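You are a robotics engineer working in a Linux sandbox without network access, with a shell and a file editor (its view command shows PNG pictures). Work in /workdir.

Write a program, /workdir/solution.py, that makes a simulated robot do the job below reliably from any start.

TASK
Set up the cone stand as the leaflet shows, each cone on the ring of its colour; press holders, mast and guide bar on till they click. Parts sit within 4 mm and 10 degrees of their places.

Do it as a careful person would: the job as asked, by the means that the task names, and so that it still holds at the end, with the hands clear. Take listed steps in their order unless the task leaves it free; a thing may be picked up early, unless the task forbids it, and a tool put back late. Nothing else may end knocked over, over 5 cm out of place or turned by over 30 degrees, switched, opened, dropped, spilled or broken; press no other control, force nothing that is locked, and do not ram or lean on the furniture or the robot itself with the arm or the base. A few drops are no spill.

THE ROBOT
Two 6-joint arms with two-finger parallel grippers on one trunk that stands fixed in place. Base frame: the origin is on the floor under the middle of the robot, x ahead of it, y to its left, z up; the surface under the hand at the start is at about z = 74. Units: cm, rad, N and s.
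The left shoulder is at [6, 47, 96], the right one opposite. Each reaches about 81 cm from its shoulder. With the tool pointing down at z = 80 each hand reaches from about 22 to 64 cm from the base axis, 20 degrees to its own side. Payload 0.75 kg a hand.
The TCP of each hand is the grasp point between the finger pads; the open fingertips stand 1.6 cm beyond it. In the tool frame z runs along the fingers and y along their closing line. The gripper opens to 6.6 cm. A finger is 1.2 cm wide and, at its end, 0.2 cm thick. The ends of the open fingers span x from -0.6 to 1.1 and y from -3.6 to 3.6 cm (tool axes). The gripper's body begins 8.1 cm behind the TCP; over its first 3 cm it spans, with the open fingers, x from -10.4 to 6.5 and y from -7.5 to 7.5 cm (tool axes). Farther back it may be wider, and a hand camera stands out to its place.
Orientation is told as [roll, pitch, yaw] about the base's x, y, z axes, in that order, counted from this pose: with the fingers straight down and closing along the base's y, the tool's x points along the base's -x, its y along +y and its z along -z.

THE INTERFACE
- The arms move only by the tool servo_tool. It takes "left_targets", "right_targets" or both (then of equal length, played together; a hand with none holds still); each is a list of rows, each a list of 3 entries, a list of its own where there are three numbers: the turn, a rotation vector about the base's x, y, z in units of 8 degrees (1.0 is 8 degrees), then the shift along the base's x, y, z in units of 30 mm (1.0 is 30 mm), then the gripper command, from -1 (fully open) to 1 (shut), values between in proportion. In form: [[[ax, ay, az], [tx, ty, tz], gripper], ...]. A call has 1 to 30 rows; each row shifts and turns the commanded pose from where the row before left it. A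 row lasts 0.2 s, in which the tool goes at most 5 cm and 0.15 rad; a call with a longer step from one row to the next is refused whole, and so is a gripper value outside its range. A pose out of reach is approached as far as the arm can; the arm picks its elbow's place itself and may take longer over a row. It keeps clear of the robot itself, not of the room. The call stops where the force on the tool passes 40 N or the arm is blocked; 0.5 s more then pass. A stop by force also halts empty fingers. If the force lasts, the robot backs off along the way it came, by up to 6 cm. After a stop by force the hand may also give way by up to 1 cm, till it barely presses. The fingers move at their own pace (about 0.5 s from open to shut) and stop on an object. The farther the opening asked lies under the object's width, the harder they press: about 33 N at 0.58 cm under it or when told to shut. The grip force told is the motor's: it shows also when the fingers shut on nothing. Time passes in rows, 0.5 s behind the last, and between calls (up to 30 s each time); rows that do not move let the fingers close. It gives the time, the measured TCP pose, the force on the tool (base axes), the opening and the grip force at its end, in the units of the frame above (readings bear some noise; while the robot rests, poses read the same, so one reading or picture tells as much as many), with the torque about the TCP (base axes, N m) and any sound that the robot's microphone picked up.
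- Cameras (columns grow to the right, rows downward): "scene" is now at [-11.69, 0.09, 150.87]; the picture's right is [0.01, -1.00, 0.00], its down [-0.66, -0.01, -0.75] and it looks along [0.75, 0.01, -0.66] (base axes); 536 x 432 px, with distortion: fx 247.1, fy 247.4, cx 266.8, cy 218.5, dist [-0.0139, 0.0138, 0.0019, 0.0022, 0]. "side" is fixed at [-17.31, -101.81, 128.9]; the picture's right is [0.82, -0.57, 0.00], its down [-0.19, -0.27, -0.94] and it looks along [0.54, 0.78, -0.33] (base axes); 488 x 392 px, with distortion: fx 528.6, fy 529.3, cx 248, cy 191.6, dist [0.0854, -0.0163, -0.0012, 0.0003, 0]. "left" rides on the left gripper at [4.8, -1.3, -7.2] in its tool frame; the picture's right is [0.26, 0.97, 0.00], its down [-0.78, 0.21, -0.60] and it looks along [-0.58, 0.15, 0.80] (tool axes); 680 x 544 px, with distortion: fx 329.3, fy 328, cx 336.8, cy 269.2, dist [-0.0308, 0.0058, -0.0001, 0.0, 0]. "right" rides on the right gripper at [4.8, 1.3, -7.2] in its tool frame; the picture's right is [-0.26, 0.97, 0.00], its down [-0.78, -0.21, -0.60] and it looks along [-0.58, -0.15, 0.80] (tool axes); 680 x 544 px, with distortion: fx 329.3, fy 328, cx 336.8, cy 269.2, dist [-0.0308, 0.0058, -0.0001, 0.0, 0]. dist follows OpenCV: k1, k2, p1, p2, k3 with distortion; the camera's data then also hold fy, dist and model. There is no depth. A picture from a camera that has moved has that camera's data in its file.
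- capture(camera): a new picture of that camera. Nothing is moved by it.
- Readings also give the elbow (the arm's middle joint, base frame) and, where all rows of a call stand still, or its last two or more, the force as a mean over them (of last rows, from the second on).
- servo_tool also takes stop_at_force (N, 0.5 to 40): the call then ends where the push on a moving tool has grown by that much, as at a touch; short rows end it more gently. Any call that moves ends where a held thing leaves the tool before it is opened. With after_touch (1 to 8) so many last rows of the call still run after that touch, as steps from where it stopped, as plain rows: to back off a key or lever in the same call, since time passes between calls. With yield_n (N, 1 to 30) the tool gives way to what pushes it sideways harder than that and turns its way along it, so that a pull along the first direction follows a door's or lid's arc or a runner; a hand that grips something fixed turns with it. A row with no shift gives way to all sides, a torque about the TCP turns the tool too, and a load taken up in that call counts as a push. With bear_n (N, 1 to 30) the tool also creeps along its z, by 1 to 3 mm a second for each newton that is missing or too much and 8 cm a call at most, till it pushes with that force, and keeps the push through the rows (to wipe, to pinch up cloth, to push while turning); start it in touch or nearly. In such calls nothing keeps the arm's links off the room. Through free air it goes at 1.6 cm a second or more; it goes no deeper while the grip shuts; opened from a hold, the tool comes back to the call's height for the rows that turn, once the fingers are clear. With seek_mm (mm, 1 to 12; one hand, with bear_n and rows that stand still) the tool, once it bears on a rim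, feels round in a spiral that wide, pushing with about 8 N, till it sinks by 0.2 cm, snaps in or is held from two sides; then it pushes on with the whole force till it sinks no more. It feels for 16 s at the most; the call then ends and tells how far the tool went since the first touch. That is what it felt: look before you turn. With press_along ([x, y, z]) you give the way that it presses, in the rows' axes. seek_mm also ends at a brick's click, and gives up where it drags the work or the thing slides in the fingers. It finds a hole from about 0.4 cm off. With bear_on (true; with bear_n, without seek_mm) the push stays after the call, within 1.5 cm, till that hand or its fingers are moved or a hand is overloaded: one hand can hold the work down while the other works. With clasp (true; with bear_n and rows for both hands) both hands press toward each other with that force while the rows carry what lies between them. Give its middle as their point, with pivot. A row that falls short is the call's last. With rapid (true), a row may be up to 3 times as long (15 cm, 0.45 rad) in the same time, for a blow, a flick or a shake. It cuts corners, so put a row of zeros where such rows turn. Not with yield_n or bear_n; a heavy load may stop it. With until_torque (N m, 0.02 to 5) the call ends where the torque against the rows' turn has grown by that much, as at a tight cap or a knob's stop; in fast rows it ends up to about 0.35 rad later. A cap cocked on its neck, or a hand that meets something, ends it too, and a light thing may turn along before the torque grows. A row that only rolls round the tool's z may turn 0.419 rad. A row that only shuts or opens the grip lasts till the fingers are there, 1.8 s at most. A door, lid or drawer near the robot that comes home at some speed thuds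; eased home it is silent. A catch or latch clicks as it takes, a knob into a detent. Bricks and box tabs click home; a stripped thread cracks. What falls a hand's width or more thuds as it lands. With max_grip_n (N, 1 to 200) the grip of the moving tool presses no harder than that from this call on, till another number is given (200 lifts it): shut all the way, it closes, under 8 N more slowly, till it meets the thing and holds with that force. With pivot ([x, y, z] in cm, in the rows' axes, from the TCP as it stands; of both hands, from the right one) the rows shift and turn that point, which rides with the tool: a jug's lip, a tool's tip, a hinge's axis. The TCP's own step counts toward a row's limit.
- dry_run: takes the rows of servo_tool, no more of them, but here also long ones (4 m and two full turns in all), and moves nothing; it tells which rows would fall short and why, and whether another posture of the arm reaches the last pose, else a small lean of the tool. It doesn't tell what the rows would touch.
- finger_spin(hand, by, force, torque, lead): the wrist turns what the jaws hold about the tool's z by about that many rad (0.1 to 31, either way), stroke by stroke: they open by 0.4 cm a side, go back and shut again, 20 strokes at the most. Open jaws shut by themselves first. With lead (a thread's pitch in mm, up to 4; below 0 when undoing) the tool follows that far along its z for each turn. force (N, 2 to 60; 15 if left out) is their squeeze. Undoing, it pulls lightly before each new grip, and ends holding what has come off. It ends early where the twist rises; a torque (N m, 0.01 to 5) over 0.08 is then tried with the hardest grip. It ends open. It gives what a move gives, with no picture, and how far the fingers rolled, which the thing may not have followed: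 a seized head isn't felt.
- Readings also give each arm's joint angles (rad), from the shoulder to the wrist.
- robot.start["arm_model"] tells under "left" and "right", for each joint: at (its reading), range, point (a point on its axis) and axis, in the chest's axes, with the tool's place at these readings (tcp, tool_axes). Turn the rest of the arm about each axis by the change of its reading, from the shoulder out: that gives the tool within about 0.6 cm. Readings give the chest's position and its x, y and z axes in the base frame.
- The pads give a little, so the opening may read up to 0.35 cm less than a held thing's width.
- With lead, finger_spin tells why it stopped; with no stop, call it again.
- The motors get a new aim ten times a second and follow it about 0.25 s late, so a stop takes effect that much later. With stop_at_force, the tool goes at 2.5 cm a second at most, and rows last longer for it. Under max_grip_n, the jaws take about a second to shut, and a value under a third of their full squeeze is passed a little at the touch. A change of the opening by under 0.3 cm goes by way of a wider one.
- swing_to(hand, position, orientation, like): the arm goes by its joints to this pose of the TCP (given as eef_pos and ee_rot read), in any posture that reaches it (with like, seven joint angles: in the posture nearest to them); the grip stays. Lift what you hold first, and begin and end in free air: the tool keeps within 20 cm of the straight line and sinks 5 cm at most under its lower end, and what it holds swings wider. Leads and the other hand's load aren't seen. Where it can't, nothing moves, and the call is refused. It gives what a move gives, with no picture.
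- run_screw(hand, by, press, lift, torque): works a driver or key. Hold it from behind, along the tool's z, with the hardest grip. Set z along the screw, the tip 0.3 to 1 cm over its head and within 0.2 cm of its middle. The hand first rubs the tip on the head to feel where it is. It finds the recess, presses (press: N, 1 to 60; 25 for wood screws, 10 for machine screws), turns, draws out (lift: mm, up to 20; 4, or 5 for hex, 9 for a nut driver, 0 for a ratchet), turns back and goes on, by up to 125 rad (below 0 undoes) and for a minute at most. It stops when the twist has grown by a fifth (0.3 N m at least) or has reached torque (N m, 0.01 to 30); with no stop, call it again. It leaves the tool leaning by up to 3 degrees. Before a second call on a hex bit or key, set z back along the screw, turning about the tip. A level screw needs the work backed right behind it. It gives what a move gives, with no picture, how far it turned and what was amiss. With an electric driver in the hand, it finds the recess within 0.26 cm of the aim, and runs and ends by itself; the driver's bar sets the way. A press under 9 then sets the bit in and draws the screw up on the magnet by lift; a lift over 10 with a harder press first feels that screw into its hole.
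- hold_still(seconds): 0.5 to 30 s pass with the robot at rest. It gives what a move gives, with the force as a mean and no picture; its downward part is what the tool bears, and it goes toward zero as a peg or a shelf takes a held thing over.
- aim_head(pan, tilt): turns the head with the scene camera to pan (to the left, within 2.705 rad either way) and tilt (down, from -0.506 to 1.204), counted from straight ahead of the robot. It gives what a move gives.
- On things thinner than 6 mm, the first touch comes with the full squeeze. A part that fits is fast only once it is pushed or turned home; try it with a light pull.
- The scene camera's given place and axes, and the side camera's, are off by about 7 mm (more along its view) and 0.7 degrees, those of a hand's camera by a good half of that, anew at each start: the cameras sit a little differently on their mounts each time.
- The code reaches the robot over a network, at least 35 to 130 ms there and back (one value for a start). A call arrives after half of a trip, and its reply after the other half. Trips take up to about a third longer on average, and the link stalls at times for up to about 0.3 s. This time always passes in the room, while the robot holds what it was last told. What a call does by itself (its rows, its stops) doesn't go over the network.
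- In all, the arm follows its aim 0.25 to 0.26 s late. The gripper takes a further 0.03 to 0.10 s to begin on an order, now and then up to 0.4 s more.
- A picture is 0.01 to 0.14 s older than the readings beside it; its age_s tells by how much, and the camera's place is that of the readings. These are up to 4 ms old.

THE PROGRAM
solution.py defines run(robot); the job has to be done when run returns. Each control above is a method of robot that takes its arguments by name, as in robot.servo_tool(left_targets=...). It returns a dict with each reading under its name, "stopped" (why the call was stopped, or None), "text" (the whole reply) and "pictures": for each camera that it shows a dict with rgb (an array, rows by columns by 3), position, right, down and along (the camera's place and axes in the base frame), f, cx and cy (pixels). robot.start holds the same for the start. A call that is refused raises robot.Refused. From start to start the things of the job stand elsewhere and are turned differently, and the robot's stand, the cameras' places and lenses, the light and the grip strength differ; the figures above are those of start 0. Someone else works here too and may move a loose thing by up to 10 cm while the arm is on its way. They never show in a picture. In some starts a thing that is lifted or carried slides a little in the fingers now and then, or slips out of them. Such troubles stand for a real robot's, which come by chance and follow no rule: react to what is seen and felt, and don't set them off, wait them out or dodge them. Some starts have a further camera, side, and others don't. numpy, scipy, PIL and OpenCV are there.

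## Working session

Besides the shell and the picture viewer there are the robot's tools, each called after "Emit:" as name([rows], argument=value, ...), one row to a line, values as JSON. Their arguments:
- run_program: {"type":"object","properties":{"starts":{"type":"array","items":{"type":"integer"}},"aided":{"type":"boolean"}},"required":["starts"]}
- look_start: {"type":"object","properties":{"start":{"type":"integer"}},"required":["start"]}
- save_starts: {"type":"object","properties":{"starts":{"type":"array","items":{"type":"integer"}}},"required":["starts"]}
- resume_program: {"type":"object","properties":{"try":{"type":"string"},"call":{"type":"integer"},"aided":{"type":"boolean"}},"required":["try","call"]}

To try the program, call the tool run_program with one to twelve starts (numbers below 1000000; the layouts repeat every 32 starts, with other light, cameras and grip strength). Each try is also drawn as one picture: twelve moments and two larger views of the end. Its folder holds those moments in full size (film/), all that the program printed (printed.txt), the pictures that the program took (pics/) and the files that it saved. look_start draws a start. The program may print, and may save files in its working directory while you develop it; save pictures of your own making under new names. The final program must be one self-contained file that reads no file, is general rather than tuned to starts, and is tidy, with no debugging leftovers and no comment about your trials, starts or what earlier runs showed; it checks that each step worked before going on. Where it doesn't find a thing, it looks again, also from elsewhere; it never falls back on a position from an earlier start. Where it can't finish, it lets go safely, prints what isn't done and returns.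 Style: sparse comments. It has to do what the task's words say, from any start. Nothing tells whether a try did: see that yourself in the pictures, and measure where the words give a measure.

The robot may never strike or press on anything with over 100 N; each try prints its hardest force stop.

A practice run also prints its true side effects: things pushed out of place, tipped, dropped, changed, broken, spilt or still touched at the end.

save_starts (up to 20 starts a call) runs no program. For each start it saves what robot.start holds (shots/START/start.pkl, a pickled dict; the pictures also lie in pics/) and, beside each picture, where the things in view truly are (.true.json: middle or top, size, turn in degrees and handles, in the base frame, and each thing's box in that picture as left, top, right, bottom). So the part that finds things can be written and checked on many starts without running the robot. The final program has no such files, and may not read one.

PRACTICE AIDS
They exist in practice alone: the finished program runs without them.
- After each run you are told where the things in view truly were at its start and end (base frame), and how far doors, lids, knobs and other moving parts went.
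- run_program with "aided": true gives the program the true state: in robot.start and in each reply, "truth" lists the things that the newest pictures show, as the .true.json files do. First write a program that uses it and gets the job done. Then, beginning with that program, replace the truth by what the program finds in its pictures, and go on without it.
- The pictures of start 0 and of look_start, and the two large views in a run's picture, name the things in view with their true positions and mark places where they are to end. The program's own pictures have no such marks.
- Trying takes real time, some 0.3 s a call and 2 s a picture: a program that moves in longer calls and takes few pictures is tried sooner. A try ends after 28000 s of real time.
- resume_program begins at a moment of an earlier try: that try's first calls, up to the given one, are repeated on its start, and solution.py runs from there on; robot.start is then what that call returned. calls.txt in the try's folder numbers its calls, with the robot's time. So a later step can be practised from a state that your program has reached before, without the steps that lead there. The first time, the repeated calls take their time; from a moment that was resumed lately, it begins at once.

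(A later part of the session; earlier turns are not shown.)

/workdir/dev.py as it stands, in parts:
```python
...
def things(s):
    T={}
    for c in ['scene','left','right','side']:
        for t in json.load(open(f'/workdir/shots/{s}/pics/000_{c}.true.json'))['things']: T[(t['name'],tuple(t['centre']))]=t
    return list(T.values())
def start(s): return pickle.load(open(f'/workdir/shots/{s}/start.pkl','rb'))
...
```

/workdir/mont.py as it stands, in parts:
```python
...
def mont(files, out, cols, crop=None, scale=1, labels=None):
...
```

```bash
cd /workdir; cat src/a_math.py src/b_vision.py
```

```text
"""Sets up the overlock cone stand: holders, cones, mast, guide bar. Units: cm, rad, N."""
import copy

import cv2
import numpy as np
from scipy.optimize import least_squares
from scipy.spatial import ConvexHull
from scipy.spatial.transform import Rotation

EX, EY, EZ = np.eye(3)
DEG = np.pi / 180


# ---------------------------------------------------------------- poses

def unit(v):
    return v / np.maximum(np.linalg.norm(v, axis=-1, keepdims=True), 1e-9)


def turn(v):
    return cv2.Rodrigues(np.asarray(v, float))[0]


def turn_of(R):
    return Rotation.from_matrix(R).as_rotvec()


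def about(axis, a):
    i, j = (axis + 1) % 3, (axis + 2) % 3
    R = np.zeros(np.shape(a) + (3, 3))
    R[..., axis, axis] = 1
    R[..., i, i] = R[..., j, j] = np.cos(a)
    R[..., j, i], R[..., i, j] = np.sin(a), -np.sin(a)
    return R


def turn_onto(a, b):
    axis = np.cross(a, b)
    if np.linalg.norm(axis) < 1e-9:
        axis = np.cross(a, EX if abs(a[0]) < 0.9 else EY) * 1e-6
    return turn(unit(axis * 1e6) * angle(a, b))


def angle(a, b):
    return np.arccos(np.clip(unit(a) @ unit(b), -1, 1))


def pose(p=(0, 0, 0), R=np.eye(3)):
    T = np.zeros(np.broadcast_shapes(np.shape(p)[:-1], np.shape(R)[:-2]) + (4, 4))
    T[..., :3, :3], T[..., :3, 3], T[..., 3, 3] = R, p, 1
    return T


def inv(T):
    R = np.swapaxes(T[..., :3, :3], -1, -2)
    return pose(-(R @ T[..., :3, 3:])[..., 0], R)


def apply(T, X):
    if T.ndim > 2:
        return np.asarray(X) @ np.swapaxes(T[..., :3, :3], -1, -2) + T[..., None, :3, 3]
    return np.asarray(X) @ T[:3, :3].T + T[:3, 3]


def nudge(T, x):
    """T shifted by x[:3] and turned about its origin by x[3:], both in the outer axes."""
    return pose(T[:3, 3] + x[:3], turn(x[3:]) @ T[:3, :3])


def shifted(T, d):
    return pose(T[..., :3, 3] + d, T[..., :3, :3])


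def between(A, B):
    return np.r_[B[:3, 3] - A[:3, 3], turn_of(B[:3, :3] @ A[:3, :3].T)]


def soft(x, zero, one):
    return np.clip((x - zero) / (one - zero), 0, 1)


# ---------------------------------------------------------------- pictures and edge fitting

COLOURS = ("yellow", "green", "red", "blue")


class Piece:
    """A convex part of a model. A flat one (with a facing) is seen from that side only."""

    def __init__(self, points, look, around=None, facing=None, weight=1.0, edges=True):
        self.points = np.asarray(points, float)
        self.look, self.around, self.facing = look, around, facing
        self.weight, self.edges = weight, edges
        self.planes = None
        if facing is None:
            self.planes = np.unique(ConvexHull(self.points).equations.round(5), axis=0)

    def hides(self, eye, X, margin=0.0, beyond=-0.12):
        """Whether the sight lines from eye to X (and so much farther) pass through the piece."""
        d = X - eye
        length = np.linalg.norm(d, axis=1)
        start = self.planes[:, :3] @ eye + self.planes[:, 3] - margin
        rate = (d / length[:, None]) @ self.planes[:, :3].T
        t = -start / np.where(np.abs(rate) < 1e-9, 1e-9, rate)
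        enter = np.where(rate < 0, t, -np.inf).max(1)
        leave = np.where(rate >= 0, t, np.inf).min(1)
        return (enter < leave) & (enter < length + beyond) & (leave > 0)


class View:
    """A picture with its camera; T (columns: right, down, along) is the camera's pose."""

    def __init__(self, pic):
        u, _, v = np.linalg.svd(np.array([pic["right"], pic["down"], pic["along"]], float).T)
        self.read = pose(pic["position"], u @ v)
        self.T = self.read
        self.K = np.array([[pic["f"], 0, pic["cx"]], [0, pic.get("fy", pic["f"]), pic["cy"]], [0, 0, 1.0]])
        self.dist = np.array(pic.get("dist", [0] * 5), float)
        self.rgb = cv2.GaussianBlur(np.asarray(pic["rgb"], np.float32), (0, 0), 0.6)
        self.height, self.width = self.rgb.shape[:2]
        self.blocked = np.zeros((self.height, self.width), np.uint8)
        self.maps = {}

    @property
    def eye(self):
        return self.T[:3, 3]

    def likeness(self, look):
        if not self.maps:
            log = np.log(self.rgb + 6)
            u, v = log[..., 0] - log[..., 1], log[..., 2] - log[..., 1]
            value = self.rgb.max(2)
            neutral = soft(u - v, 0.44, 0.26) * soft(np.maximum(np.abs(u), np.abs(v)), 0.34, 0.22)
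            self.maps = {
                "yellow": soft(-v, 0.6, 0.82) * soft(u, 0.55, 0.42) * soft(u, -0.15, -0.05),
                "green": soft(np.minimum(-u, -v), 0.06, 0.2),
                "red": soft(u, 0.45, 0.7),
                "blue": soft(np.minimum(v, v - u - 0.15), 0.1, 0.25),
                "grey": neutral,
                "dark": np.maximum(neutral * soft(value, 175, 125), soft(value, 50, 30)),
                "black": soft(value, 95, 55),
                "white": neutral * soft(value, 90, 150),
            }
        return self.maps[look]

    def project(self, X):
        C = (np.asarray(X) - self.eye) @ self.T[:3, :3]
        z = np.maximum(C[..., 2], 0.05)
        x, y = C[..., 0] / z, C[..., 1] / z
        r = np.minimum(x * x + y * y, 2.5)
        k1, k2, p1, p2, k3 = self.dist
        g = 1 + r * (k1 + r * (k2 + r * k3))
        cx, cy = np.clip(x, -1.6, 1.6), np.clip(y, -1.6, 1.6)
        x, y = x * g + 2 * p1 * cx * cy + p2 * (r + 2 * cx * cx), y * g + p1 * (r + 2 * cy * cy) + 2 * p2 * cx * cy
        return np.stack([self.K[0, 0] * x + self.K[0, 2], self.K[1, 1] * y + self.K[1, 2]], -1)

    def depth(self, X):
        return (np.asarray(X) - self.eye) @ self.T[:3, 2]

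    def rays(self, uv):
        n = cv2.undistortPoints(np.asarray(uv, float).reshape(-1, 1, 2), self.K, self.dist).reshape(-1, 2)
        return np.c_[n, np.ones(len(n))] @ self.T[:3, :3].T

    def at_height(self, uv, z):
        r = self.rays(uv)
        return self.eye + r * ((z - self.eye[2]) / np.minimum(r[:, 2], -1e-3))[:, None]

    def open_at(self, uv, border=3):
        u, v = np.round(uv[..., 0]).astype(int), np.round(uv[..., 1]).astype(int)
        inside = (u >= border) & (u < self.width - border) & (v >= border) & (v < self.height - border)
        return inside & (self.blocked[v.clip(0, self.height - 1), u.clip(0, self.width - 1)] == 0)

    def paint(self, image, pieces, T, value=1):
        for piece in pieces:
            X = apply(T, piece.points)
            X = X[self.depth(X) > 0.4]
            if len(X) > 2:
                hull = cv2.convexHull(self.project(X).clip(-2e4, 2e4).astype(np.float32))
                cv2.fillConvexPoly(image, np.round(hull * 16).astype(np.int32), value, cv2.LINE_8, 4)
        return image


def sample(image, uv):
    uv = uv.astype(np.float32)
    return cv2.remap(image, uv[..., 0], uv[..., 1], cv2.INTER_LINEAR, borderMode=cv2.BORDER_REPLICATE)


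def outline(view, pieces, T, others=(), spacing=4.0):
    """Visible outline points of a model: (points in its frame, outward picture normals, piece numbers)."""
    eye = apply(inv(T), view.eye)
    points, normals, owners = [], [], []
    for k, piece in enumerate(pieces):
        P = piece.points
        if not piece.edges or (piece.facing is not None and unit(eye - P.mean(0)) @ piece.facing < 0.12):
            continue
        C = apply(inv(view.T) @ T, P)
        if C[:, 2].min() < 0.5:
            continue
        order = cv2.convexHull((C[:, :2] / C[:, 2:] * 300).astype(np.float32), returnPoints=False)[:, 0]
        A, B = P[order], P[np.roll(order, -1)]
        step = view.project(apply(T, B)) - view.project(apply(T, A))
        ends = np.r_[0, np.cumsum(np.linalg.norm(step, axis=1) + 1e-6)]
        count = int(np.clip(ends[-1] / spacing, 8, 160))
        at = (np.arange(count) + 0.5) * ends[-1] / count
        i = np.searchsorted(ends, at) - 1
        points.append(A[i] + (B[i] - A[i]) * ((at - ends[i]) / (ends[i + 1] - ends[i]))[:, None])
        normals.append(unit(np.c_[step[i, 1], -step[i, 0]]))
        owners.append(np.full(count, k))
    if not points:
        return np.zeros((0, 3)), np.zeros((0, 2)), np.zeros(0, int)
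    X, N, K = np.concatenate(points), np.concatenate(normals), np.concatenate(owners)
    keep = view.open_at(view.project(apply(T, X)))
    X, N, K = X[keep], N[keep], K[keep]
    for k, piece in enumerate(pieces):
        if piece.planes is not None and len(X):
            same = np.array([p.look == piece.look and p.facing is None for p in pieces])[K]
            keep = (K == k) | ~piece.hides(eye, X, 0.02, np.where(same, 99.0, -0.25))
            X, N, K = X[keep], N[keep], K[keep]
    for model, where in others:
        local = inv(where) @ T
        for piece in model:
            if piece.planes is not None and len(X):
                keep = ~piece.hides(apply(local, eye), apply(local, X), 0.15, 0.0)
                X, N, K = X[keep], N[keep], K[keep]
    return X, N, K


def edge_gate(view, pieces, K, inner, outer):
    """How well the picture inside and outside an edge has the looks that the pieces ask for."""
    gate = np.ones(inner.shape[:-1], np.float32)
    for look, around in {(pieces[k].look, pieces[k].around) for k in np.unique(K)}:
        rows = np.array([(p.look, p.around) == (look, around) for p in pieces])[K]
        if look == "any":
            continue
        if look in ("darker", "lighter"):
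            ratio = (sample(view.rgb, outer[rows]).max(-1) + 8) / (sample(view.rgb, inner[rows]).max(-1) + 8)
            g = soft(np.log(ratio) * (1 if look == "darker" else -1), 0.05, 0.35)
        elif around is None:
            g = sample(view.likeness(look), inner[rows]) * (1 - 0.85 * sample(view.likeness(look), outer[rows]))
        else:
            g = sample(view.likeness(look), inner[rows])
        if around is not None:
            g = g * sample(view.likeness(around), outer[rows])
        gate[rows] = g
    return gate


def find_edges(view, pieces, K, uv, N, reach):
    """Offsets (px) along the normals to the best edges, and how good these are."""
    s = np.arange(-reach - 1.5, reach + 1.6, 0.5)
    line = uv[:, None] + N[:, None] * s[None, :, None]
    colour = sample(view.rgb, line)
    slope = np.linalg.norm(colour[:, 4:] - colour[:, :-4], axis=2)
    left, mid, right = slope[:, :-2], slope[:, 1:-1], slope[:, 2:]
    line, s = line[:, 3:-3], s[3:-3]
    gate = edge_gate(view, pieces, K, line - 2.2 * N[:, None], line + 2.2 * N[:, None])
    quality = gate * mid / (mid + 14) * ((mid >= left) & (mid > right)) * view.open_at(line)
    best = (quality * (1 - 0.45 * (s / (reach + 0.5)) ** 2)).argmax(1)
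    rows = np.arange(len(uv))
    a, b, c = left[rows, best], mid[rows, best], right[rows, best]
    return s[best] + 0.25 * np.clip((a - c) / np.minimum(a - 2 * b + c, -1e-6), -1, 1), quality[rows, best]


def best_shift(view, pieces, T, others, reach):
    """Searches the picture round the expected outline; gives T moved across the line of sight."""
    X, N, K = outline(view, pieces, T, others, 6.0)
    if len(X) < 8:
        return T
    X, N, K = (a[::1 + len(K) // 160] for a in (X, N, K))
    uv = view.project(apply(T, X))
    stride = 2.0 if reach < 26 else 3.0
    s = np.arange(-reach, reach + 0.1, stride)
    shifts = np.stack(np.meshgrid(s, s), -1).reshape(-1, 2)
    at = uv[:, None] + shifts[None]
    gate = edge_gate(view, pieces, K, at - 3 * N[:, None], at + 3 * N[:, None]) * view.open_at(at)
    shift = shifts[(gate.mean(0) * (1 - 0.2 * (shifts ** 2).sum(1) / reach ** 2)).argmax()]
    middle = apply(T, X.mean(0))
    centre = view.project(middle)
    a, b = view.rays([centre, centre + shift])
    return shifted(T, (unit(b) - unit(a)) * np.linalg.norm(middle - view.eye))


def spread(shift, twist, axes=None):
    """Information matrix of a pose known to so many cm and degrees along the given axes."""
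    A = np.kron(np.eye(2), np.eye(3) if axes is None else axes)
    sigma = np.r_[np.broadcast_to(shift, 3), np.broadcast_to(twist, 3) * DEG]
    return A @ np.diag(sigma ** -2.0) @ A.T


class Fit:
    """Pose T of a model, with the share (support) and number (count) of outline points that met an edge."""

    def __init__(self, T, info, support=0.0, count=0, expected=0):
        self.T, self.info, self.support, self.count, self.expected = T, info, support, count, expected

    def doubt(self, point):
        """Standard deviation (cm) of a point of the model."""
        J = np.c_[np.eye(3), np.cross(np.eye(3), self.T[:3, :3] @ point).T]
        return np.sqrt(np.linalg.eigvalsh(J @ np.linalg.inv(self.info) @ J.T)[-1])


def fit_model(views, pieces, T, prior, others=(), reaches=(8, 5, 3, 2), centre=None):
    """Moves a model till its outline lies on the edges in the views; prior holds it near centre."""
    centre = T if centre is None else centre
    weights = np.array([p.weight for p in pieces])
    fit = Fit(T, prior)
    for reach in reaches:
        found, expected = [], 0
        for view in views:
            X, N, K = outline(view, pieces, T, others)
            expected += len(X)
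            if len(X):
                uv = view.project(apply(T, X))
                offset, quality = find_edges(view, pieces, K, uv, N, reach)
                ok = quality > 0.15
                found.append((view, X[ok], N[ok], (uv + N * offset[:, None])[ok], (quality * weights[K])[ok]))
        if sum(len(f[1]) for f in found) < 6:
            return Fit(T, prior, expected=expected)
        for scale in (0.6 * reach, 0.35 * reach, 0.25 * reach, 0.25 * reach):
            info, pull, count = prior.copy(), -prior @ between(centre, T), 0
            for view, X, N, goal, weight in found:
                W = apply(T, X)
                uv = view.project(W)
                miss = ((goal - uv) * N).sum(1)
                G = np.stack([((view.project(W + 0.01 * e) - uv) * N).sum(1) * 100 for e in np.eye(3)], 1)
                J = np.c_[G, np.cross(W - T[:3, 3], G)]
                w = weight / (1 + (miss / scale) ** 2) ** 2 / max(scale, 0.7) ** 2
                info += J.T @ (J * w[:, None])
                pull += J.T @ (w * miss)
                count += int((np.abs(miss) < 1.2).sum())
            T = nudge(T, np.linalg.solve(info, pull))
        fit = Fit(T, info, count / max(expected, 1), count, expected)
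    return fit
```

```bash
cd /workdir; cat src/c_models.py src/d_arm.py
```

```text
# ---------------------------------------------------------------- shapes

def ring(radius, z=0.0, y=0.0, n=36):
    a = np.arange(n) * 2 * np.pi / n
    return np.c_[radius * np.cos(a), y + radius * np.sin(a), np.full(n, z)]


def lathe(*profile, y=0.0, n=36):
    return np.concatenate([ring(r, z, y, n) for r, z in profile])


def block(xs, ys, zs):
    return np.array([[x, y, z] for x in xs for y in ys for z in zs], float)


def both(a):
    return -a, a


PIN_Y = dict(zip(COLOURS, (12.0, 4.8, -4.8, -12.0)))
PIN_HEIGHT, SOCKET_HEIGHT, BASE_HEIGHT, BOARD_HEIGHT = 3.8, 2.3, 2.2, 1.3

# The base's frame lies on its top face, with y along the row and the colour tabs toward -x.
BASE = [Piece(block(both(1.0), both(1.2), (0, SOCKET_HEIGHT)), "any", edges=False),
        Piece(block(both(0.425), both(0.625), [SOCKET_HEIGHT]), "darker", facing=EZ)]
for colour, y in PIN_Y.items():
    BASE += [Piece(ring(3.386, 0, y, 64), colour, "white", EZ),
             Piece(ring(2.092, 0, y, 48), "white", colour, EZ),
             Piece(block([-4.6], (y - 1.6, y + 1.6), (-0.63, -1.42)), "darker", facing=-EX, weight=0.5),
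             Piece(lathe((0.3, 0), (0.3, PIN_HEIGHT), y=y, n=8), "any", edges=False)]

HOLDER = [Piece(lathe((2.4, 0), (2.4, 0.25), n=48), "dark"),
          Piece(lathe((1.97, 0.25), (1.33, 4.2)), "dark", weight=0.4),
          Piece(ring(0.33, 4.2), "darker", facing=EZ)]


MAST_LENGTH, FOOT_LENGTH, TIP_LENGTH = 25.2, 2.2, 1.0
MAST = [Piece(block(both(0.4), both(0.6), (0, FOOT_LENGTH)), "dark"),
        Piece(lathe((0.8, FOOT_LENGTH), (0.8, 3.7)), "dark"),
        Piece(lathe((0.5, 3.7), (0.5, MAST_LENGTH - TIP_LENGTH)), "any", weight=0.5),
        Piece(block(both(0.25), both(0.375), (MAST_LENGTH - TIP_LENGTH, MAST_LENGTH)), "any", weight=0.5)]

# The bar's frame lies at the mouth of its socket, with y along it.
BAR = [Piece(block(both(0.8), both(1.5), (0, 1.7)), "dark"),
       Piece(block(both(0.6), both(13), (0.9, 1.5)), "dark")]
BAR += [Piece(ring(0.5, z, y, 24), "lighter", "dark", facing) for y in PIN_Y.values() for z, facing in ((1.6, EZ), (0.8, -EZ))]


def cone_model(colour):
    return [Piece(lathe((2.4, 0.8), (2.8, 1.3), (1.95, 9.3), (1.3, 9.8), n=48), colour),
            Piece(lathe((2.35, 0), (2.25, 0.8)), "grey", weight=0.5),
            Piece(lathe((1.15, 9.8), (1.1, 10.6)), "grey", weight=0.5)]


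def finger_model(gap):
    """The pieces that the hand camera is aligned by, and those that hide things from it."""
    tip = block((-0.198, 0.782), (0, 0.204), [1.59])
    root = np.array([[-2.58, 0.653, -5], [1.606, 1.972, -2.5], [1.606, 0.41, -2.5]])
    seam = (0.96 * root + 0.04 * root.mean(0))[:, None] + 0.1 * np.r_[np.eye(3), -np.eye(3)]
    whole = np.r_[tip, block((-3.0, 2.3), (0.75, 3.0), [-6]), block((-1.7, 1.606), [1.972], [-2.5])]
    heel = np.r_[block((-3.0, 3.1), (0.65, 2.8), (-5.1, -7.5)), block([2.0], (0.5, 2.65), [-3.9])]
    edges, cover = [], []
    for side in (1, -1):
        place = lambda X: (X.reshape(-1, 3) + [0, gap / 2, 0]) * [1, side, 1]
        edges += [Piece(place(np.r_[tip, root]), "black"), Piece(place(seam), "black", edges=False)]
        cover += [Piece(place(whole), "any"), Piece(place(heel), "any")]
    return edges, cover


def find_mount(view, tool, gap):
    """The hand camera's true pose in the tool frame, from the outline of the fingers."""
    view.T = inv(tool) @ view.read
    edges, _ = finger_model(gap)
    prior = spread((0.25, 0.25, 0.6), 0.3, view.T[:3, :3])
    best = Fit(np.eye(4), prior)
    for along in (0, -0.6, 0.6, -1.2, 1.2, -1.8, 1.8):
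        T = best_shift(view, edges, pose(along * view.T[:3, 2]), (), 36)
        fit = fit_model([view], edges, T, prior, reaches=(16, 10, 6, 3, 2, 2), centre=np.eye(4))
        best = max(best, fit, key=lambda f: f.support)
        if best.support > 0.9:
            break
    return inv(best.T) @ view.T, best.support


# ---------------------------------------------------------------- arms

UPPER, BEND, FORE, HAND = 30.585, 0.19596, 30.0, 19.97
LOWEST = np.array([-2.9, -1.7, 0.5, -2.97, 0.17, -2.97])
HIGHEST = np.array([2.9, 1.17, 2.95, 2.97, 2.1, 2.97])
STIFFNESS = np.array([70, 250, 290, 40, 110, 20.0])
JITTER = np.array([0.1, 0.12, 0.15, 0.35, 0.3, 0.35]) * DEG
OPEN = 6.6


class Trouble(Exception):
    pass


def forward(side, q):
    """Tool poses and elbows, seen from the shoulder, for joint angles q (..., 6)."""
    waist = about(2, side * q[..., 0])
    fore = waist @ about(1, q[..., 1] + q[..., 2])
    elbow = UPPER * (waist @ about(1, q[..., 1] + BEND))[..., 2]
    R = fore @ about(2, side * q[..., 3]) @ about(1, q[..., 4]) @ about(2, side * q[..., 5])
    return pose(elbow + FORE * fore[..., 2] + HAND * R[..., 2], R), elbow


def inverse(side, T):
    """Joint angles with the wrist bent forward; beyond reach the elbow comes out straight."""
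    wrist = T[..., :3, 3] - HAND * T[..., :3, 2]
    heading, span = np.arctan2(wrist[..., 1], wrist[..., 0]), np.linalg.norm(wrist, axis=-1)
    bend = np.arccos(np.clip((span ** 2 - UPPER ** 2 - FORE ** 2) / (2 * UPPER * FORE), -1, 1))
    lean = np.arccos(wrist[..., 2] / span) - np.arctan2(FORE * np.sin(bend), UPPER + FORE * np.cos(bend))
    W = np.swapaxes(about(2, heading) @ about(1, lean + bend), -1, -2) @ T[..., :3, :3]
    return np.stack([side * heading, lean - BEND, bend + BEND, side * np.arctan2(W[..., 1, 2], W[..., 0, 2]),
                     np.arccos(np.clip(W[..., 2, 2], -1, 1)), side * np.arctan2(W[..., 2, 1], -W[..., 2, 0])], -1)


def moved_cov(cov, lever):
    G = np.eye(6)
    G[:3, 3:] = np.cross(np.eye(3), lever).T
    return G @ cov @ G.T


class Arm:
    """One arm. Joint angles are as read; poses are true ones, by errors learnt from views of the base."""

    def __init__(self, robot, name):
        self.robot, self.name, self.side = robot, name, 1 if name == "right" else -1
        self.shoulder = np.array(robot.start["chest position"], float) + [5.99, -47.0 * self.side, 0]
        self.errors = np.zeros(14)
        self.errors_cov = np.diag(np.r_[np.array([1, 1.5, 1.5, 2, 2.5, 3]) * DEG, 1.3, 1.3, 0.7,
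                                        0.15 * DEG, 0.15 * DEG, 0.06, 0.06, 0.06] ** 2)
        self.play = np.array([0.1, 0.85, 0.5, 0.25, 0.2, 0.2]) * DEG
        self.play_cov = np.tile(np.diag([DEG, 0.2 * DEG]) ** 2, (6, 1, 1))
        self.opening = OPEN
        self.heard = []
        self.read(robot.start)
        self.aim = self.q.copy()
        self.mount = None

    def read(self, reply):
        R = Rotation.from_euler("xyz", reply[self.name + "_ee_rot"]).as_matrix() @ np.diag([-1.0, 1, -1])
        self.told = pose(reply[self.name + "_eef_pos"], R)
        coarse = np.delete(reply[self.name + "_joint angles"], 2)
        fine = inverse(self.side, shifted(self.told, -self.shoulder))
        self.q = coarse + np.clip((fine - coarse) / 2, -0.06 * DEG, 0.06 * DEG)
        self.gap = reply[self.name + "_finger_gap"]
        self.reply = reply

    def foot(self, errors):
        return pose(self.shoulder + errors[6:9], turn(np.r_[errors[9:11], 0]))

    def tool(self, q=None, errors=None):
        errors = self.errors if errors is None else errors
        T, _ = forward(self.side, (self.q if q is None else q) + errors[:6])
        return self.foot(errors) @ T @ pose(errors[11:])

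    def elbow(self, q):
        return apply(self.foot(self.errors), forward(self.side, q + self.errors[:6])[1])

    def solve(self, T):
        return inverse(self.side, inv(self.foot(self.errors)) @ T @ pose(-self.errors[11:])) - self.errors[:6]

    def allows(self, q):
        true = q + self.errors[:6]
        return ((q > LOWEST) & (q < HIGHEST)).all(-1) & (true[..., 4] > 0.12) & (true[..., 2] > 0.42)

    def uncertainty(self):
        """How the tool's pose depends on the errors, and its covariance."""
        T = self.tool()
        J = np.stack([between(T, self.tool(errors=self.errors + 1e-4 * e)) for e in np.eye(14)], 1) * 1e4
        return J, J @ self.errors_cov @ J.T + np.linalg.inv(spread(0.05, 0.15))

    def learn(self, seen, cov):
        """Takes in a measured tool pose; gives the best guess of it, or None if it can't be believed."""
        T = self.tool()
        J, expected = self.uncertainty()
        miss = between(T, seen)
        weight = np.linalg.inv(expected + cov)
        if miss @ weight @ miss > 120:
            return None
        gain = self.errors_cov @ J.T @ weight
        self.errors = self.errors + gain @ miss
        self.errors_cov = self.errors_cov - gain @ J @ self.errors_cov
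        self.errors_cov += np.diag(np.r_[[0.03 * DEG] * 6, [0.02] * 3, [0] * 5] ** 2)
        return nudge(T, expected @ weight @ miss)

    def rows_for(self, aims, opening):
        rows, last = [], self.aim
        for aim in aims:
            for parts in range(1, 40):
                T, _ = forward(self.side, np.linspace(last, aim, parts + 1))
                steps = np.array([between(a, b) for a, b in zip(T, T[1:])])
                if (np.linalg.norm(steps.reshape(-1, 2, 3), axis=2) < [4.6, 0.14]).all():
                    break
            for step, q in zip(steps, np.linspace(last, aim, parts + 1)[1:]):
                rows.append(([list(step[3:] / (8 * DEG)), list(step[:3] / 3), 1 - opening / (OPEN / 2)], q))
            last = aim
        return rows

    def send(self, aims, **options):
        """Plays joint aims. False if the arm was stopped or fell short."""
        rows = self.rows_for(aims, self.opening)
        for first in range(0, len(rows), 30):
            part = rows[first:first + 30]
            reply = self.robot.servo_tool(**{self.name + "_targets": [row for row, _ in part]}, **options)
            self.read(reply)
            self.heard += [str(reply["heard"])] if reply.get("heard") else []
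            self.aim = part[-1][1]
            if reply["stopped"] or any("out of reach" in key for key in reply):
                self.lost_aim()
                return False
        return True

    def lost_aim(self):
        self.aim = self.q.copy()
        self.play_cov[:, 0, 0] += DEG ** 2

    def follow(self, path, free=True, **options):
        """Moves through joint waypoints, aiming past them by each joint's play, and eases off at the end."""
        aims, last, start, way = [], self.q, self.q, np.zeros(6)
        for q in path:
            way = np.where(np.abs(q - last) > JITTER / 3, np.sign(q - last), way)
            if not aims:
                aims.append(last + way * self.play)
            aims.append(q + way * self.play)
            last = q
        if not self.send(aims + [aims[-1], aims[-1], last], **options):
            return False
        travel = np.abs(self.q - start).max()
        self.play_cov += np.diag([0.008 * travel + 0.03 * DEG, 0.003 * travel + 0.01 * DEG]) ** 2
        for i in np.flatnonzero(way * free):
            h = np.array([1, way[i]])
            gain = self.play_cov[i] @ h / (h @ self.play_cov[i] @ h + JITTER[i] ** 2)
            bias, more = gain * (last[i] - self.q[i])
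            self.aim[i] -= bias
            self.play[i] = np.clip(self.play[i] + more, 0, 2 * DEG)
            self.play_cov[i] -= np.outer(gain, h @ self.play_cov[i])
        return True

    def jacobian(self):
        T = self.tool()
        return np.stack([between(T, self.tool(self.q + 1e-5 * e)) for e in np.eye(6)], 1) * 1e5

    def strain(self, force, point):
        """How far the aim must lie past the joints for the hand to push with that force at that point."""
        torque = self.jacobian().T @ np.r_[force, np.cross(point - self.tool()[:3, 3], force)]
        return torque / 100 / STIFFNESS

    def line(self, goal, pace):
        """Joint waypoints along the straight way to a pose, pace cm apart."""
        start = self.tool()
        way = between(start, goal)
        count = int(max(np.linalg.norm(way[:3]) / pace, np.linalg.norm(way[3:]) / (0.04 * pace))) + 1
        return self.solve(np.array([nudge(start, way * k / count) for k in range(1, count + 1)]))

    def settle(self, goal, within=0.05):
        q = self.solve(goal)
        for _ in range(5):
            miss = between(self.tool(), goal)
            if np.linalg.norm(miss[:3]) + 8 * np.linalg.norm(miss[3:]) < within * 1.5:
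                return True
            if not self.follow([q]):
                break
        return False

    def grip(self, opening, **options):
        self.opening = opening
        self.send([self.aim] * 3, **options)

    def capture(self):
        view = View(self.robot.capture(camera=self.name)["pictures"][self.name])
        view.T = self.mount
        view.paint(view.blocked, finger_model(self.gap)[1], np.eye(4))
        view.blocked = cv2.dilate(view.blocked, np.ones((7, 7), np.uint8))
        view.T = self.tool() @ self.mount
        return view
```

```bash
cd /workdir; cat xlib.py e4.py e6.py dev.py t6.py mk.sh; ls runs/*; ls shots/0 shots/0/pics; nproc; free -g
```

```text
import pickle, time
np.set_printoptions(precision=2,suppress=True,linewidth=170)
R0=np.diag([-1.,1,-1])
def ori(az,tilt,roll=0): return about(2,az*DEG)@about(1,-tilt*DEG)@R0@about(2,roll*DEG)
LOG=[]
class X:
    def __init__(s,robot):
        s.r=robot; s.L=Arm(robot,'left'); s.R=Arm(robot,'right'); s.T0=robot.start['truth']
        for a in (s.L,s.R):
            pic=robot.start.get('pictures',{}).get(a.name) or robot.capture(camera=a.name)['pictures'][a.name]
            a.mount,sup=find_mount(View(pic),a.told,a.gap); a.opening=0 if a.reply[a.name+'_finger_force']>3 else a.gap if a.gap<6.5 else 6.6
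        if not s.find('stand base'): s.T0=robot.capture(camera='scene')['truth']
        b=s.find('stand base')['centre']; s.B=pose([b[0],b[1],77.5]); s.truth=s.T0
    def find(s,name,near=None,T=None):
        c=[t for t in (T or s.T0) if t['name']==name]
        if not c: return None
        return c[0] if near is None else min(c,key=lambda t:np.linalg.norm(np.array(t['centre'])[:len(near)]-near))
    def rep(s,a,goal,tag=''):
        m=between(goal,a.tool()); r=a.reply
        print(f"{tag:8s}{a.name[0]} t{r['clock']} miss",m[:3],np.degrees(m[3:]).round(1),'F',r[a.name+'_contact_force'],'gap',a.gap,r['stopped'] or '',a.heard,[k for k in r if 'reach' in k] or ''); a.heard=[]
    def jmove(s,a,T):
        q=a.solve(T); assert a.allows(q),np.degrees(q)
        n=int(np.abs(q-a.q).max()/.09)+1; a.follow(np.linspace(a.q,q,n+1)[1:]); s.rep(a,T,'jmove')
    def move(s,a,T,pace=2,settle=False,tag='move',**kw):
        path=a.line(T,pace); assert a.allows(path).all(),np.degrees(path[-1])
        a.follow(path,**kw); s.rep(a,T,tag)
        if settle: t=a.reply['clock']; a.settle(T); s.rep(a,T,' settle'); print('          play',np.degrees(a.play))
    def look(s,a,tag='',others=(),reach=40):
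        cap=s.r.capture(camera=a.name); s.truth=cap.get('truth')
        class Rb:
            def capture(self,camera): return cap
        a.robot=Rb(); v=a.capture(); a.robot=s.r; W=a.tool()
        T=best_shift(v,BASE,s.B,others,reach); f=fit_model([v],BASE,T,spread(2,4),others,reaches=(20,14,9,5,3,2,2),centre=s.B)
        got=None
        if f.support>.5 and f.count>50:
            seen=s.B@inv(f.T)@W; got=a.learn(seen,moved_cov(np.linalg.inv(f.info),W[:3,3]-f.T[:3,3]))
            m=between(W,seen); print('  look',len(LOG),tag,f'{f.support:.2f}',f.count,'innov',m[:3],np.degrees(m[3:]),'' if got is not None else 'REJECT')
        else: print('  look',len(LOG),tag,'no base',f.count)
        if got is not None: W=got
        v.T=W@a.mount
        LOG.append(dict(tag=tag,cam=a.name,pic=dict(cap['pictures'][a.name]),T=v.T,tool=W,gap=a.gap,truth=s.truth,q=a.q,B=s.B))
        return v,W
    def tr(s,name,near=None,T=None):
        t=s.find(name,near,T or s.truth); return t and (t['centre'],t['tilt'],t['yaw'])
    def save(s): pickle.dump(LOG,open('log.pkl','wb'))
def run(robot):
    x=X(robot)
    try: main(x,robot)
    finally: x.save()
def main(x,robot):
    a=x.L; B=x.B[:3,3]
    old=a.follow
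    def fol(path,**k):
        q0=a.q; w0=a.way; r=old(path,**k)
        if len(path)==1: print('      want',np.degrees(path[0]-q0),'got',np.degrees(a.q-q0),'rev',(a.way!=w0)*1,'play',np.degrees(a.play))
        return r
    a.follow=fol
    for d,o in (([-10,8,15],(-30,20)),([-4,4,12],(-45,38)),([-6,10,14],(-75,25))):
        x.jmove(a,pose(B+d,ori(*o))); x.look(a,'cal',reach=70)
    H=np.array(x.find('cone holder',[42,21])['centre'])-[0,0,2.1]
    G=pose(H+[0,0,3.0],ori(-75,35))
    x.jmove(a,shifted(G,-6*G[:3,2])); x.look(a,'pre')
    H=np.array(x.tr('cone holder',H)[0])-[0,0,2.1]; G=pose(H+[0,0,3.0],ori(-75,35)); x.move(a,shifted(G,-6*G[:3,2])); x.look(a,'pre')
    x.move(a,G,settle=True); x.look(a,'at')
    a.grip(0); x.rep(a,G,'grip'); x.look(a,'held'); print(x.tr('cone holder',H))
    x.move(a,shifted(G,[0,0,8])); x.look(a,'lift'); print(x.tr('cone holder',H+[0,0,10]))
    P=B+[0,12,0]
    U=pose(P+[0,0,3.0+3.8+1.0],ori(-45,35))
    x.jmove(a,shifted(U,[0,0,2])); x.move(a,U,settle=True)
    for i in range(3):
        x.look(a,'over'); t=x.tr('cone holder',P+[0,0,7]); print(t)
        e=P[:2]-t[0][:2]
        if np.abs(e).max()<.06: break
        U=shifted(U,np.r_[e,0]); x.move(a,U,settle=True)
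    for dz in (-1,-1.5,-2,-3.5,-4.5,-5,-5.5,-6,-6.5,-7,-7.5):
        x.move(a,shifted(U,[0,0,dz]),pace=.4,tag=str(dz),free=dz>-1.2)
        print('     ',x.tr('cone holder',P+[0,0,5],a.reply['truth']),x.tr('stand base',None,a.reply['truth']))
        if dz in (-2,-5): x.look(a,'down')
        if 'click' in a.reply['text']: print(a.reply['text'],list(a.reply)); break
    x.look(a,'end'); print(x.tr('cone holder',P+[0,0,5]))
    x.move(a,a.tool(),free=False); a.grip(5); x.move(a,shifted(a.tool(),[0,0,7])); x.look(a,'after'); print(x.tr('cone holder',P+[0,0,5]))
def main(x,robot):
    a=x.L; a.errors[:6]=np.array([-.7,-.3,.65,1.6,-.5,2.5])*DEG
    print(list(robot.start)); q0=a.q.copy(); P=a.tool()[:3,3]
    a.aim=a.q+a.strain(np.array([3,-2,-4.]),P)
    def go(F):
        F=np.array(F,float); a.send(np.linspace(a.aim,q0+a.strain(F,P),4)[1:].tolist()+[q0+a.strain(F,P)]*2); r=a.reply
        W=np.r_[r['left_contact_force'],r['left_torque']]; tau=a.jacobian().T@np.r_[W[:3],W[3:]*100]/100
        print(F,'F',W,'lag',np.degrees(a.aim-a.q),'tau',-tau,x.tr('cone holder',[58,12],r['truth']),x.tr('stand base',None,r['truth'])[0],r['stopped'],[k for k in r if k not in robot.start])
        if 'click' in r['text']: print(r['text'])
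    for F in ([0,0,-5],[0,0,-10],[0,0,-15],[0,0,-20],[5,5,-20],[-5,-5,-20],[0,0,-20],[0,0,-25],[0,0,-30],[0,0,-35],[0,0,-15],[0,0,0],[0,0,5],[0,0,10],[0,0,15]): go(F)
    print(a.reply['text'])
import pickle, json, glob, sys, time
from mont import mont
for f in sorted(glob.glob('/workdir/src/*.py')): exec(compile(open(f).read(),f,'exec'))
np.set_printoptions(precision=2,suppress=True,linewidth=170)
def things(s):
    T={}
    for c in ['scene','left','right','side']:
        for t in json.load(open(f'/workdir/shots/{s}/pics/000_{c}.true.json'))['things']: T[(t['name'],tuple(t['centre']))]=t
    return list(T.values())
def start(s): return pickle.load(open(f'/workdir/shots/{s}/start.pkl','rb'))
def rdT(rd,h): return pose(rd[h+'_eef_pos'],Rotation.from_euler('xyz',rd[h+'_ee_rot']).as_matrix()@np.diag([-1.,1,-1]))
def show(view,models,z=1,box=None,gain=.7,others=(),flip=True):
    im=(255*(view.rgb[...,::-1].clip(0,255)/255.)**gain).astype(np.uint8)
    if box is not None and len(box)==3:
        c=view.project(np.array(box[0],float)); w,h=box[1:]; x0=int(np.clip(c[0]-w/2,0,view.width-w)); y0=int(np.clip(c[1]-h/2,0,view.height-h)); box=(x0,y0,x0+w,y0+h)
    x0,y0,x1,y1=box or (0,0,view.width,view.height)
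    im=cv2.resize(im[y0:y1,x0:x1],None,fx=z,fy=z,interpolation=cv2.INTER_CUBIC)
    for pieces,T in models:
        X,N,K=outline(view,pieces,T,others)
        if not len(X): continue
        uv=view.project(apply(T,X)); off,q=find_edges(view,pieces,K,uv,N,2)
        for u,o,qq in zip(uv,off,q):
            cv2.circle(im,tuple(np.round(((u-[x0,y0]+.5)*z-.5)*16).astype(int)),16,(0,255,0) if qq>.15 and abs(o)<1.2 else (255,0,255),-1,cv2.LINE_AA,4)
    return cv2.rotate(im,cv2.ROTATE_180) if flip else im
from dev import *
L=pickle.load(open('runs/004_start0/log.pkl','rb')); B=pose([58,.5,77.5])
M={}
for h in ('left','right'):
    l=[l for l in L if l['cam']==h][0]; M[h],sup=find_mount(View(l['pic']),rdT(l['rd'],h),l['rd'][h+'_finger_gap'])
def view(i):
    l=L[i]; h=l['cam']; v=View(l['pic']); W=rdT(l['rd'],h); v.T=M[h]; v.paint(v.blocked,finger_model(l['rd'][h+'_finger_gap'])[1],np.eye(4)); v.blocked=cv2.dilate(v.blocked,np.ones((7,7)))
    v.T=W@M[h]; T=best_shift(v,BASE,B,(),70); f=fit_model([v],BASE,T,spread(2,4),reaches=(20,14,9,5,3,2,2),centre=B)
    v.T=B@inv(f.T)@v.T; return v
if __name__=='__main__':
    V={i:view(i) for i in (3,4,5,6,12,13,14)}
    Tm=pose([47.5,13.2,76.6],about(0,np.pi/2)); Tb=pose([41.7,.5,75.5])
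    fm=fit_model([V[i] for i in (3,5,6,12,13)],MAST,Tm,spread(.5,3)); print(between(Tm,fm.T),fm.support)
    fb=fit_model([V[i] for i in (3,5,6,12,14)],BAR,Tb,spread(.5,3)); print(between(Tb,fb.T),fb.support)
    ims=[show(V[i],[(MAST,fm.T),(BAR,fb.T)],4,(p,160,120),.55) for i,p in ((5,[47.5,11,76.6]),(6,[47.5,11,76.6]),(13,[47.5,-11,76.6]),(14,[41.7,.5,76.6]),(14,[41.7,-11,76.6]),(5,[41.7,.5,76.6]))]
    mont(ims,'v/a.png',3)
#!/bin/bash
cat src/*.py xlib.py $1 > solution.py
runs/003_start4:
pics

runs/004_start0:
calls.txt
film.png
log.pkl
printed.txt
solution.py

runs/005_start25:
calls.txt
film.png
log.pkl
moves.pkl
printed.txt
solution.py

runs/005_start5:
calls.txt
film.png
log.pkl
moves.pkl
printed.txt
solution.py

runs/006_start25:
calls.txt
film.png
log.pkl
printed.txt
solution.py

runs/007_start0:
calls.txt
film.png
log.pkl
printed.txt
solution.py

runs/008_start0:
calls.txt
film.png
log.pkl
printed.txt
solution.py

runs/009_start0:
calls.txt
film.png
id.pkl
log.pkl
printed.txt
solution.py

runs/009_start25:
calls.txt
film.png
id.pkl
log.pkl
printed.txt
solution.py

runs/010_start0:
calls.txt
film.png
log.pkl
printed.txt
solution.py
shots/0:
pics
start.pkl

shots/0/pics:
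000_left.json
000_left.png
000_left.true.json
000_right.json
000_right.png
000_right.true.json
000_scene.json
000_scene.png
000_scene.true.json
000_side.json
000_side.png
000_side.true.json
2
               total        used        free      shared  buff/cache   available
Mem:               3           0           3           0           0           3
Swap:              0           0           0
```

View /workdir/start0/pics/000_scene.png

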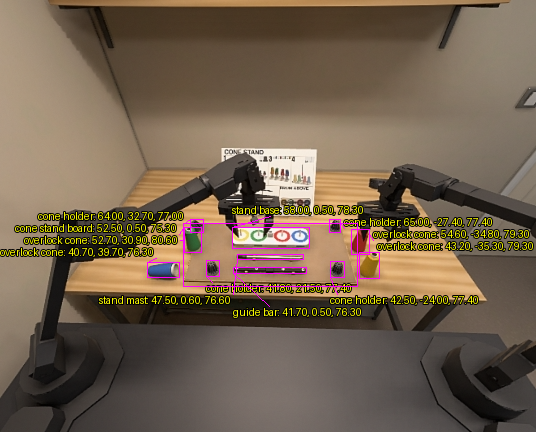

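View /workdir/start0/pics/000_side.png

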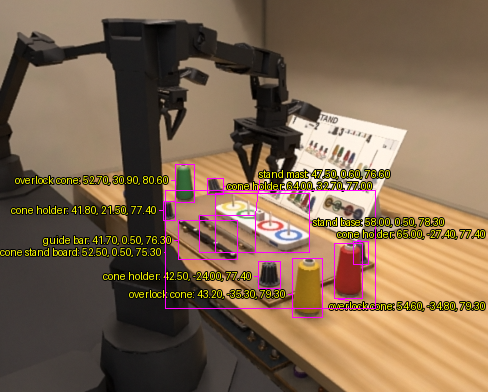

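```bash
cd /workdir; cat > t7.py <<'E'
from dev import *
L=pickle.load(open('runs/004_start0/log.pkl','rb'))
print([(i,l['cam'],l.get('tag')) for i,l in enumerate(L)])
ims=[cv2.rotate(np.asarray(l['pic']['rgb'])[...,::-1].copy(),cv2.ROTATE_180) if l['cam'] in('left','right') else np.asarray(l['pic']['rgb'])[...,::-1].copy() for l in L]
mont([cv2.resize(i,(480,384)) for i in ims],'v/a.png',4,labels=[str(i) for i in range(len(ims))])
E
python3 t7.py; cat mont.py; python3 -c "
from dev import *
for t in things(10): print(t)
print([k for k in start(10)])
"
```

```text
[(0, 'left', ''), (1, 'left', 'leaflet'), (2, 'left', 'leaflet'), (3, 'left', 'base'), (4, 'left', 'base'), (5, 'left', 'mast'), (6, 'left', 'mast'), (7, 'left', 'holder'), (8, 'left', 'holder'), (9, 'left', 'holder'), (10, 'left', 'cone'), (11, 'left', 'cone'), (12, 'right', 'mast'), (13, 'right', 'mast'), (14, 'right', 'bar'), (15, 'right', 'cone'), (16, 'scene', ''), (17, 'side', '')]
import sys, cv2, numpy as np
def mont(files, out, cols, crop=None, scale=1, labels=None):
    ims=[]
    for i,f in enumerate(files):
        im=cv2.imread(f) if isinstance(f,str) else f
        if crop: im=im[crop[1]:crop[3],crop[0]:crop[2]]
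        im=cv2.resize(im,None,fx=scale,fy=scale,interpolation=cv2.INTER_CUBIC if scale>1 else cv2.INTER_AREA)
        if labels: cv2.putText(im,str(labels[i]),(4,16),0,0.55,(0,255,255),2)
        ims.append(im)
    h=max(i.shape[0] for i in ims); w=max(i.shape[1] for i in ims)
    rows=(len(ims)+cols-1)//cols
    M=np.zeros((rows*h,cols*w,3),np.uint8)
    for k,i in enumerate(ims):
        M[k//cols*h:k//cols*h+i.shape[0],k%cols*w:k%cols*w+i.shape[1]]=i
    cv2.imwrite(out,M)
{'name': 'overlock cone', 'centre': [39.4, -45.4, 79.3], 'size': [5.6, 5.6, 10.6], 'yaw': 130.0, 'tilt': 0, 'foot_top_z': [74.0, 84.6], 'box': [318, 290, 366, 384]}
{'name': 'overlock cone', 'centre': [36.9, 12.5, 80.6], 'size': [5.6, 5.6, 10.6], 'yaw': -36.0, 'tilt': 0, 'foot_top_z': [75.3, 85.9], 'box': [228, 122, 254, 174]}
{'name': 'overlock cone', 'centre': [51.5, -30.9, 80.6], 'size': [5.6, 5.6, 10.6], 'yaw': 155.0, 'tilt': 0, 'foot_top_z': [75.3, 85.9], 'box': [368, 212, 410, 289]}
{'name': 'overlock cone', 'centre': [51.8, 16.8, 80.6], 'size': [5.6, 5.6, 10.6], 'yaw': -85.0, 'tilt': 0, 'foot_top_z': [75.3, 85.9], 'box': [291, 111, 316, 161]}
{'name': 'cone holder', 'centre': [28.4, 9.7, 77.4], 'size': [4.8, 4.8, 4.2], 'yaw': -23.0, 'tilt': 0, 'foot_top_z': [75.3, 79.5], 'box': [192, 158, 215, 183]}
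{'name': 'cone holder', 'centre': [44.6, 25.9, 76.1], 'size': [4.8, 4.8, 4.2], 'yaw': 83.0, 'tilt': 0, 'foot_top_z': [74.0, 78.2], 'box': [254, 132, 273, 154]}
{'name': 'cone holder', 'centre': [33.3, -30.0, 77.4], 'size': [4.8, 4.8, 4.2], 'yaw': -76.0, 'tilt': 0, 'foot_top_z': [75.3, 79.5], 'box': [249, 259, 282, 299]}
{'name': 'cone holder', 'centre': [50.7, -40.1, 77.4], 'size': [4.8, 4.8, 4.2], 'yaw': -92.0, 'tilt': 0, 'foot_top_z': [75.3, 79.5], 'box': [392, 288, 431, 333]}
{'name': 'stand mast', 'centre': [37.5, -9.4, 76.6], 'size': [1.6, 1.6, 25.2], 'yaw': -120.0, 'tilt': 90, 'foot_top_z': [75.8, 77.4], 'box': [250, 180, 282, 251]}
{'name': 'guide bar', 'centre': [31.7, -9.5, 76.3], 'size': [26.0, 1.6, 1.7], 'yaw': -90.0, 'tilt': 0, 'foot_top_z': [75.5, 77.2], 'box': [220, 182, 249, 256]}
{'name': 'cone stand board', 'centre': [42.5, -9.5, 75.3], 'size': [62.0, 30.0, 2.7], 'yaw': -90.0, 'tilt': 0, 'foot_top_z': [74.0, 76.7], 'box': [194, 148, 461, 354]}
{'name': 'stand base', 'centre': [48.0, -9.5, 78.3], 'size': [31.0, 9.2, 6.0], 'yaw': -90.0, 'tilt': 0, 'foot_top_z': [75.3, 81.3], 'box': [279, 158, 375, 260]}
['stopped', 'text', 'clock', 'left_eef_pos', 'left_ee_rot', 'left_contact_force', 'left_torque', 'left_finger_gap', 'left_finger_force', 'left_joint angles', 'left_elbow', 'right_eef_pos', 'right_ee_rot', 'right_contact_force', 'right_torque', 'right_finger_gap', 'right_finger_force', 'right_joint angles', 'right_elbow', 'chest position', 'chest axes', 'head pan, tilt', 'pictures', 'arm_model']
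```

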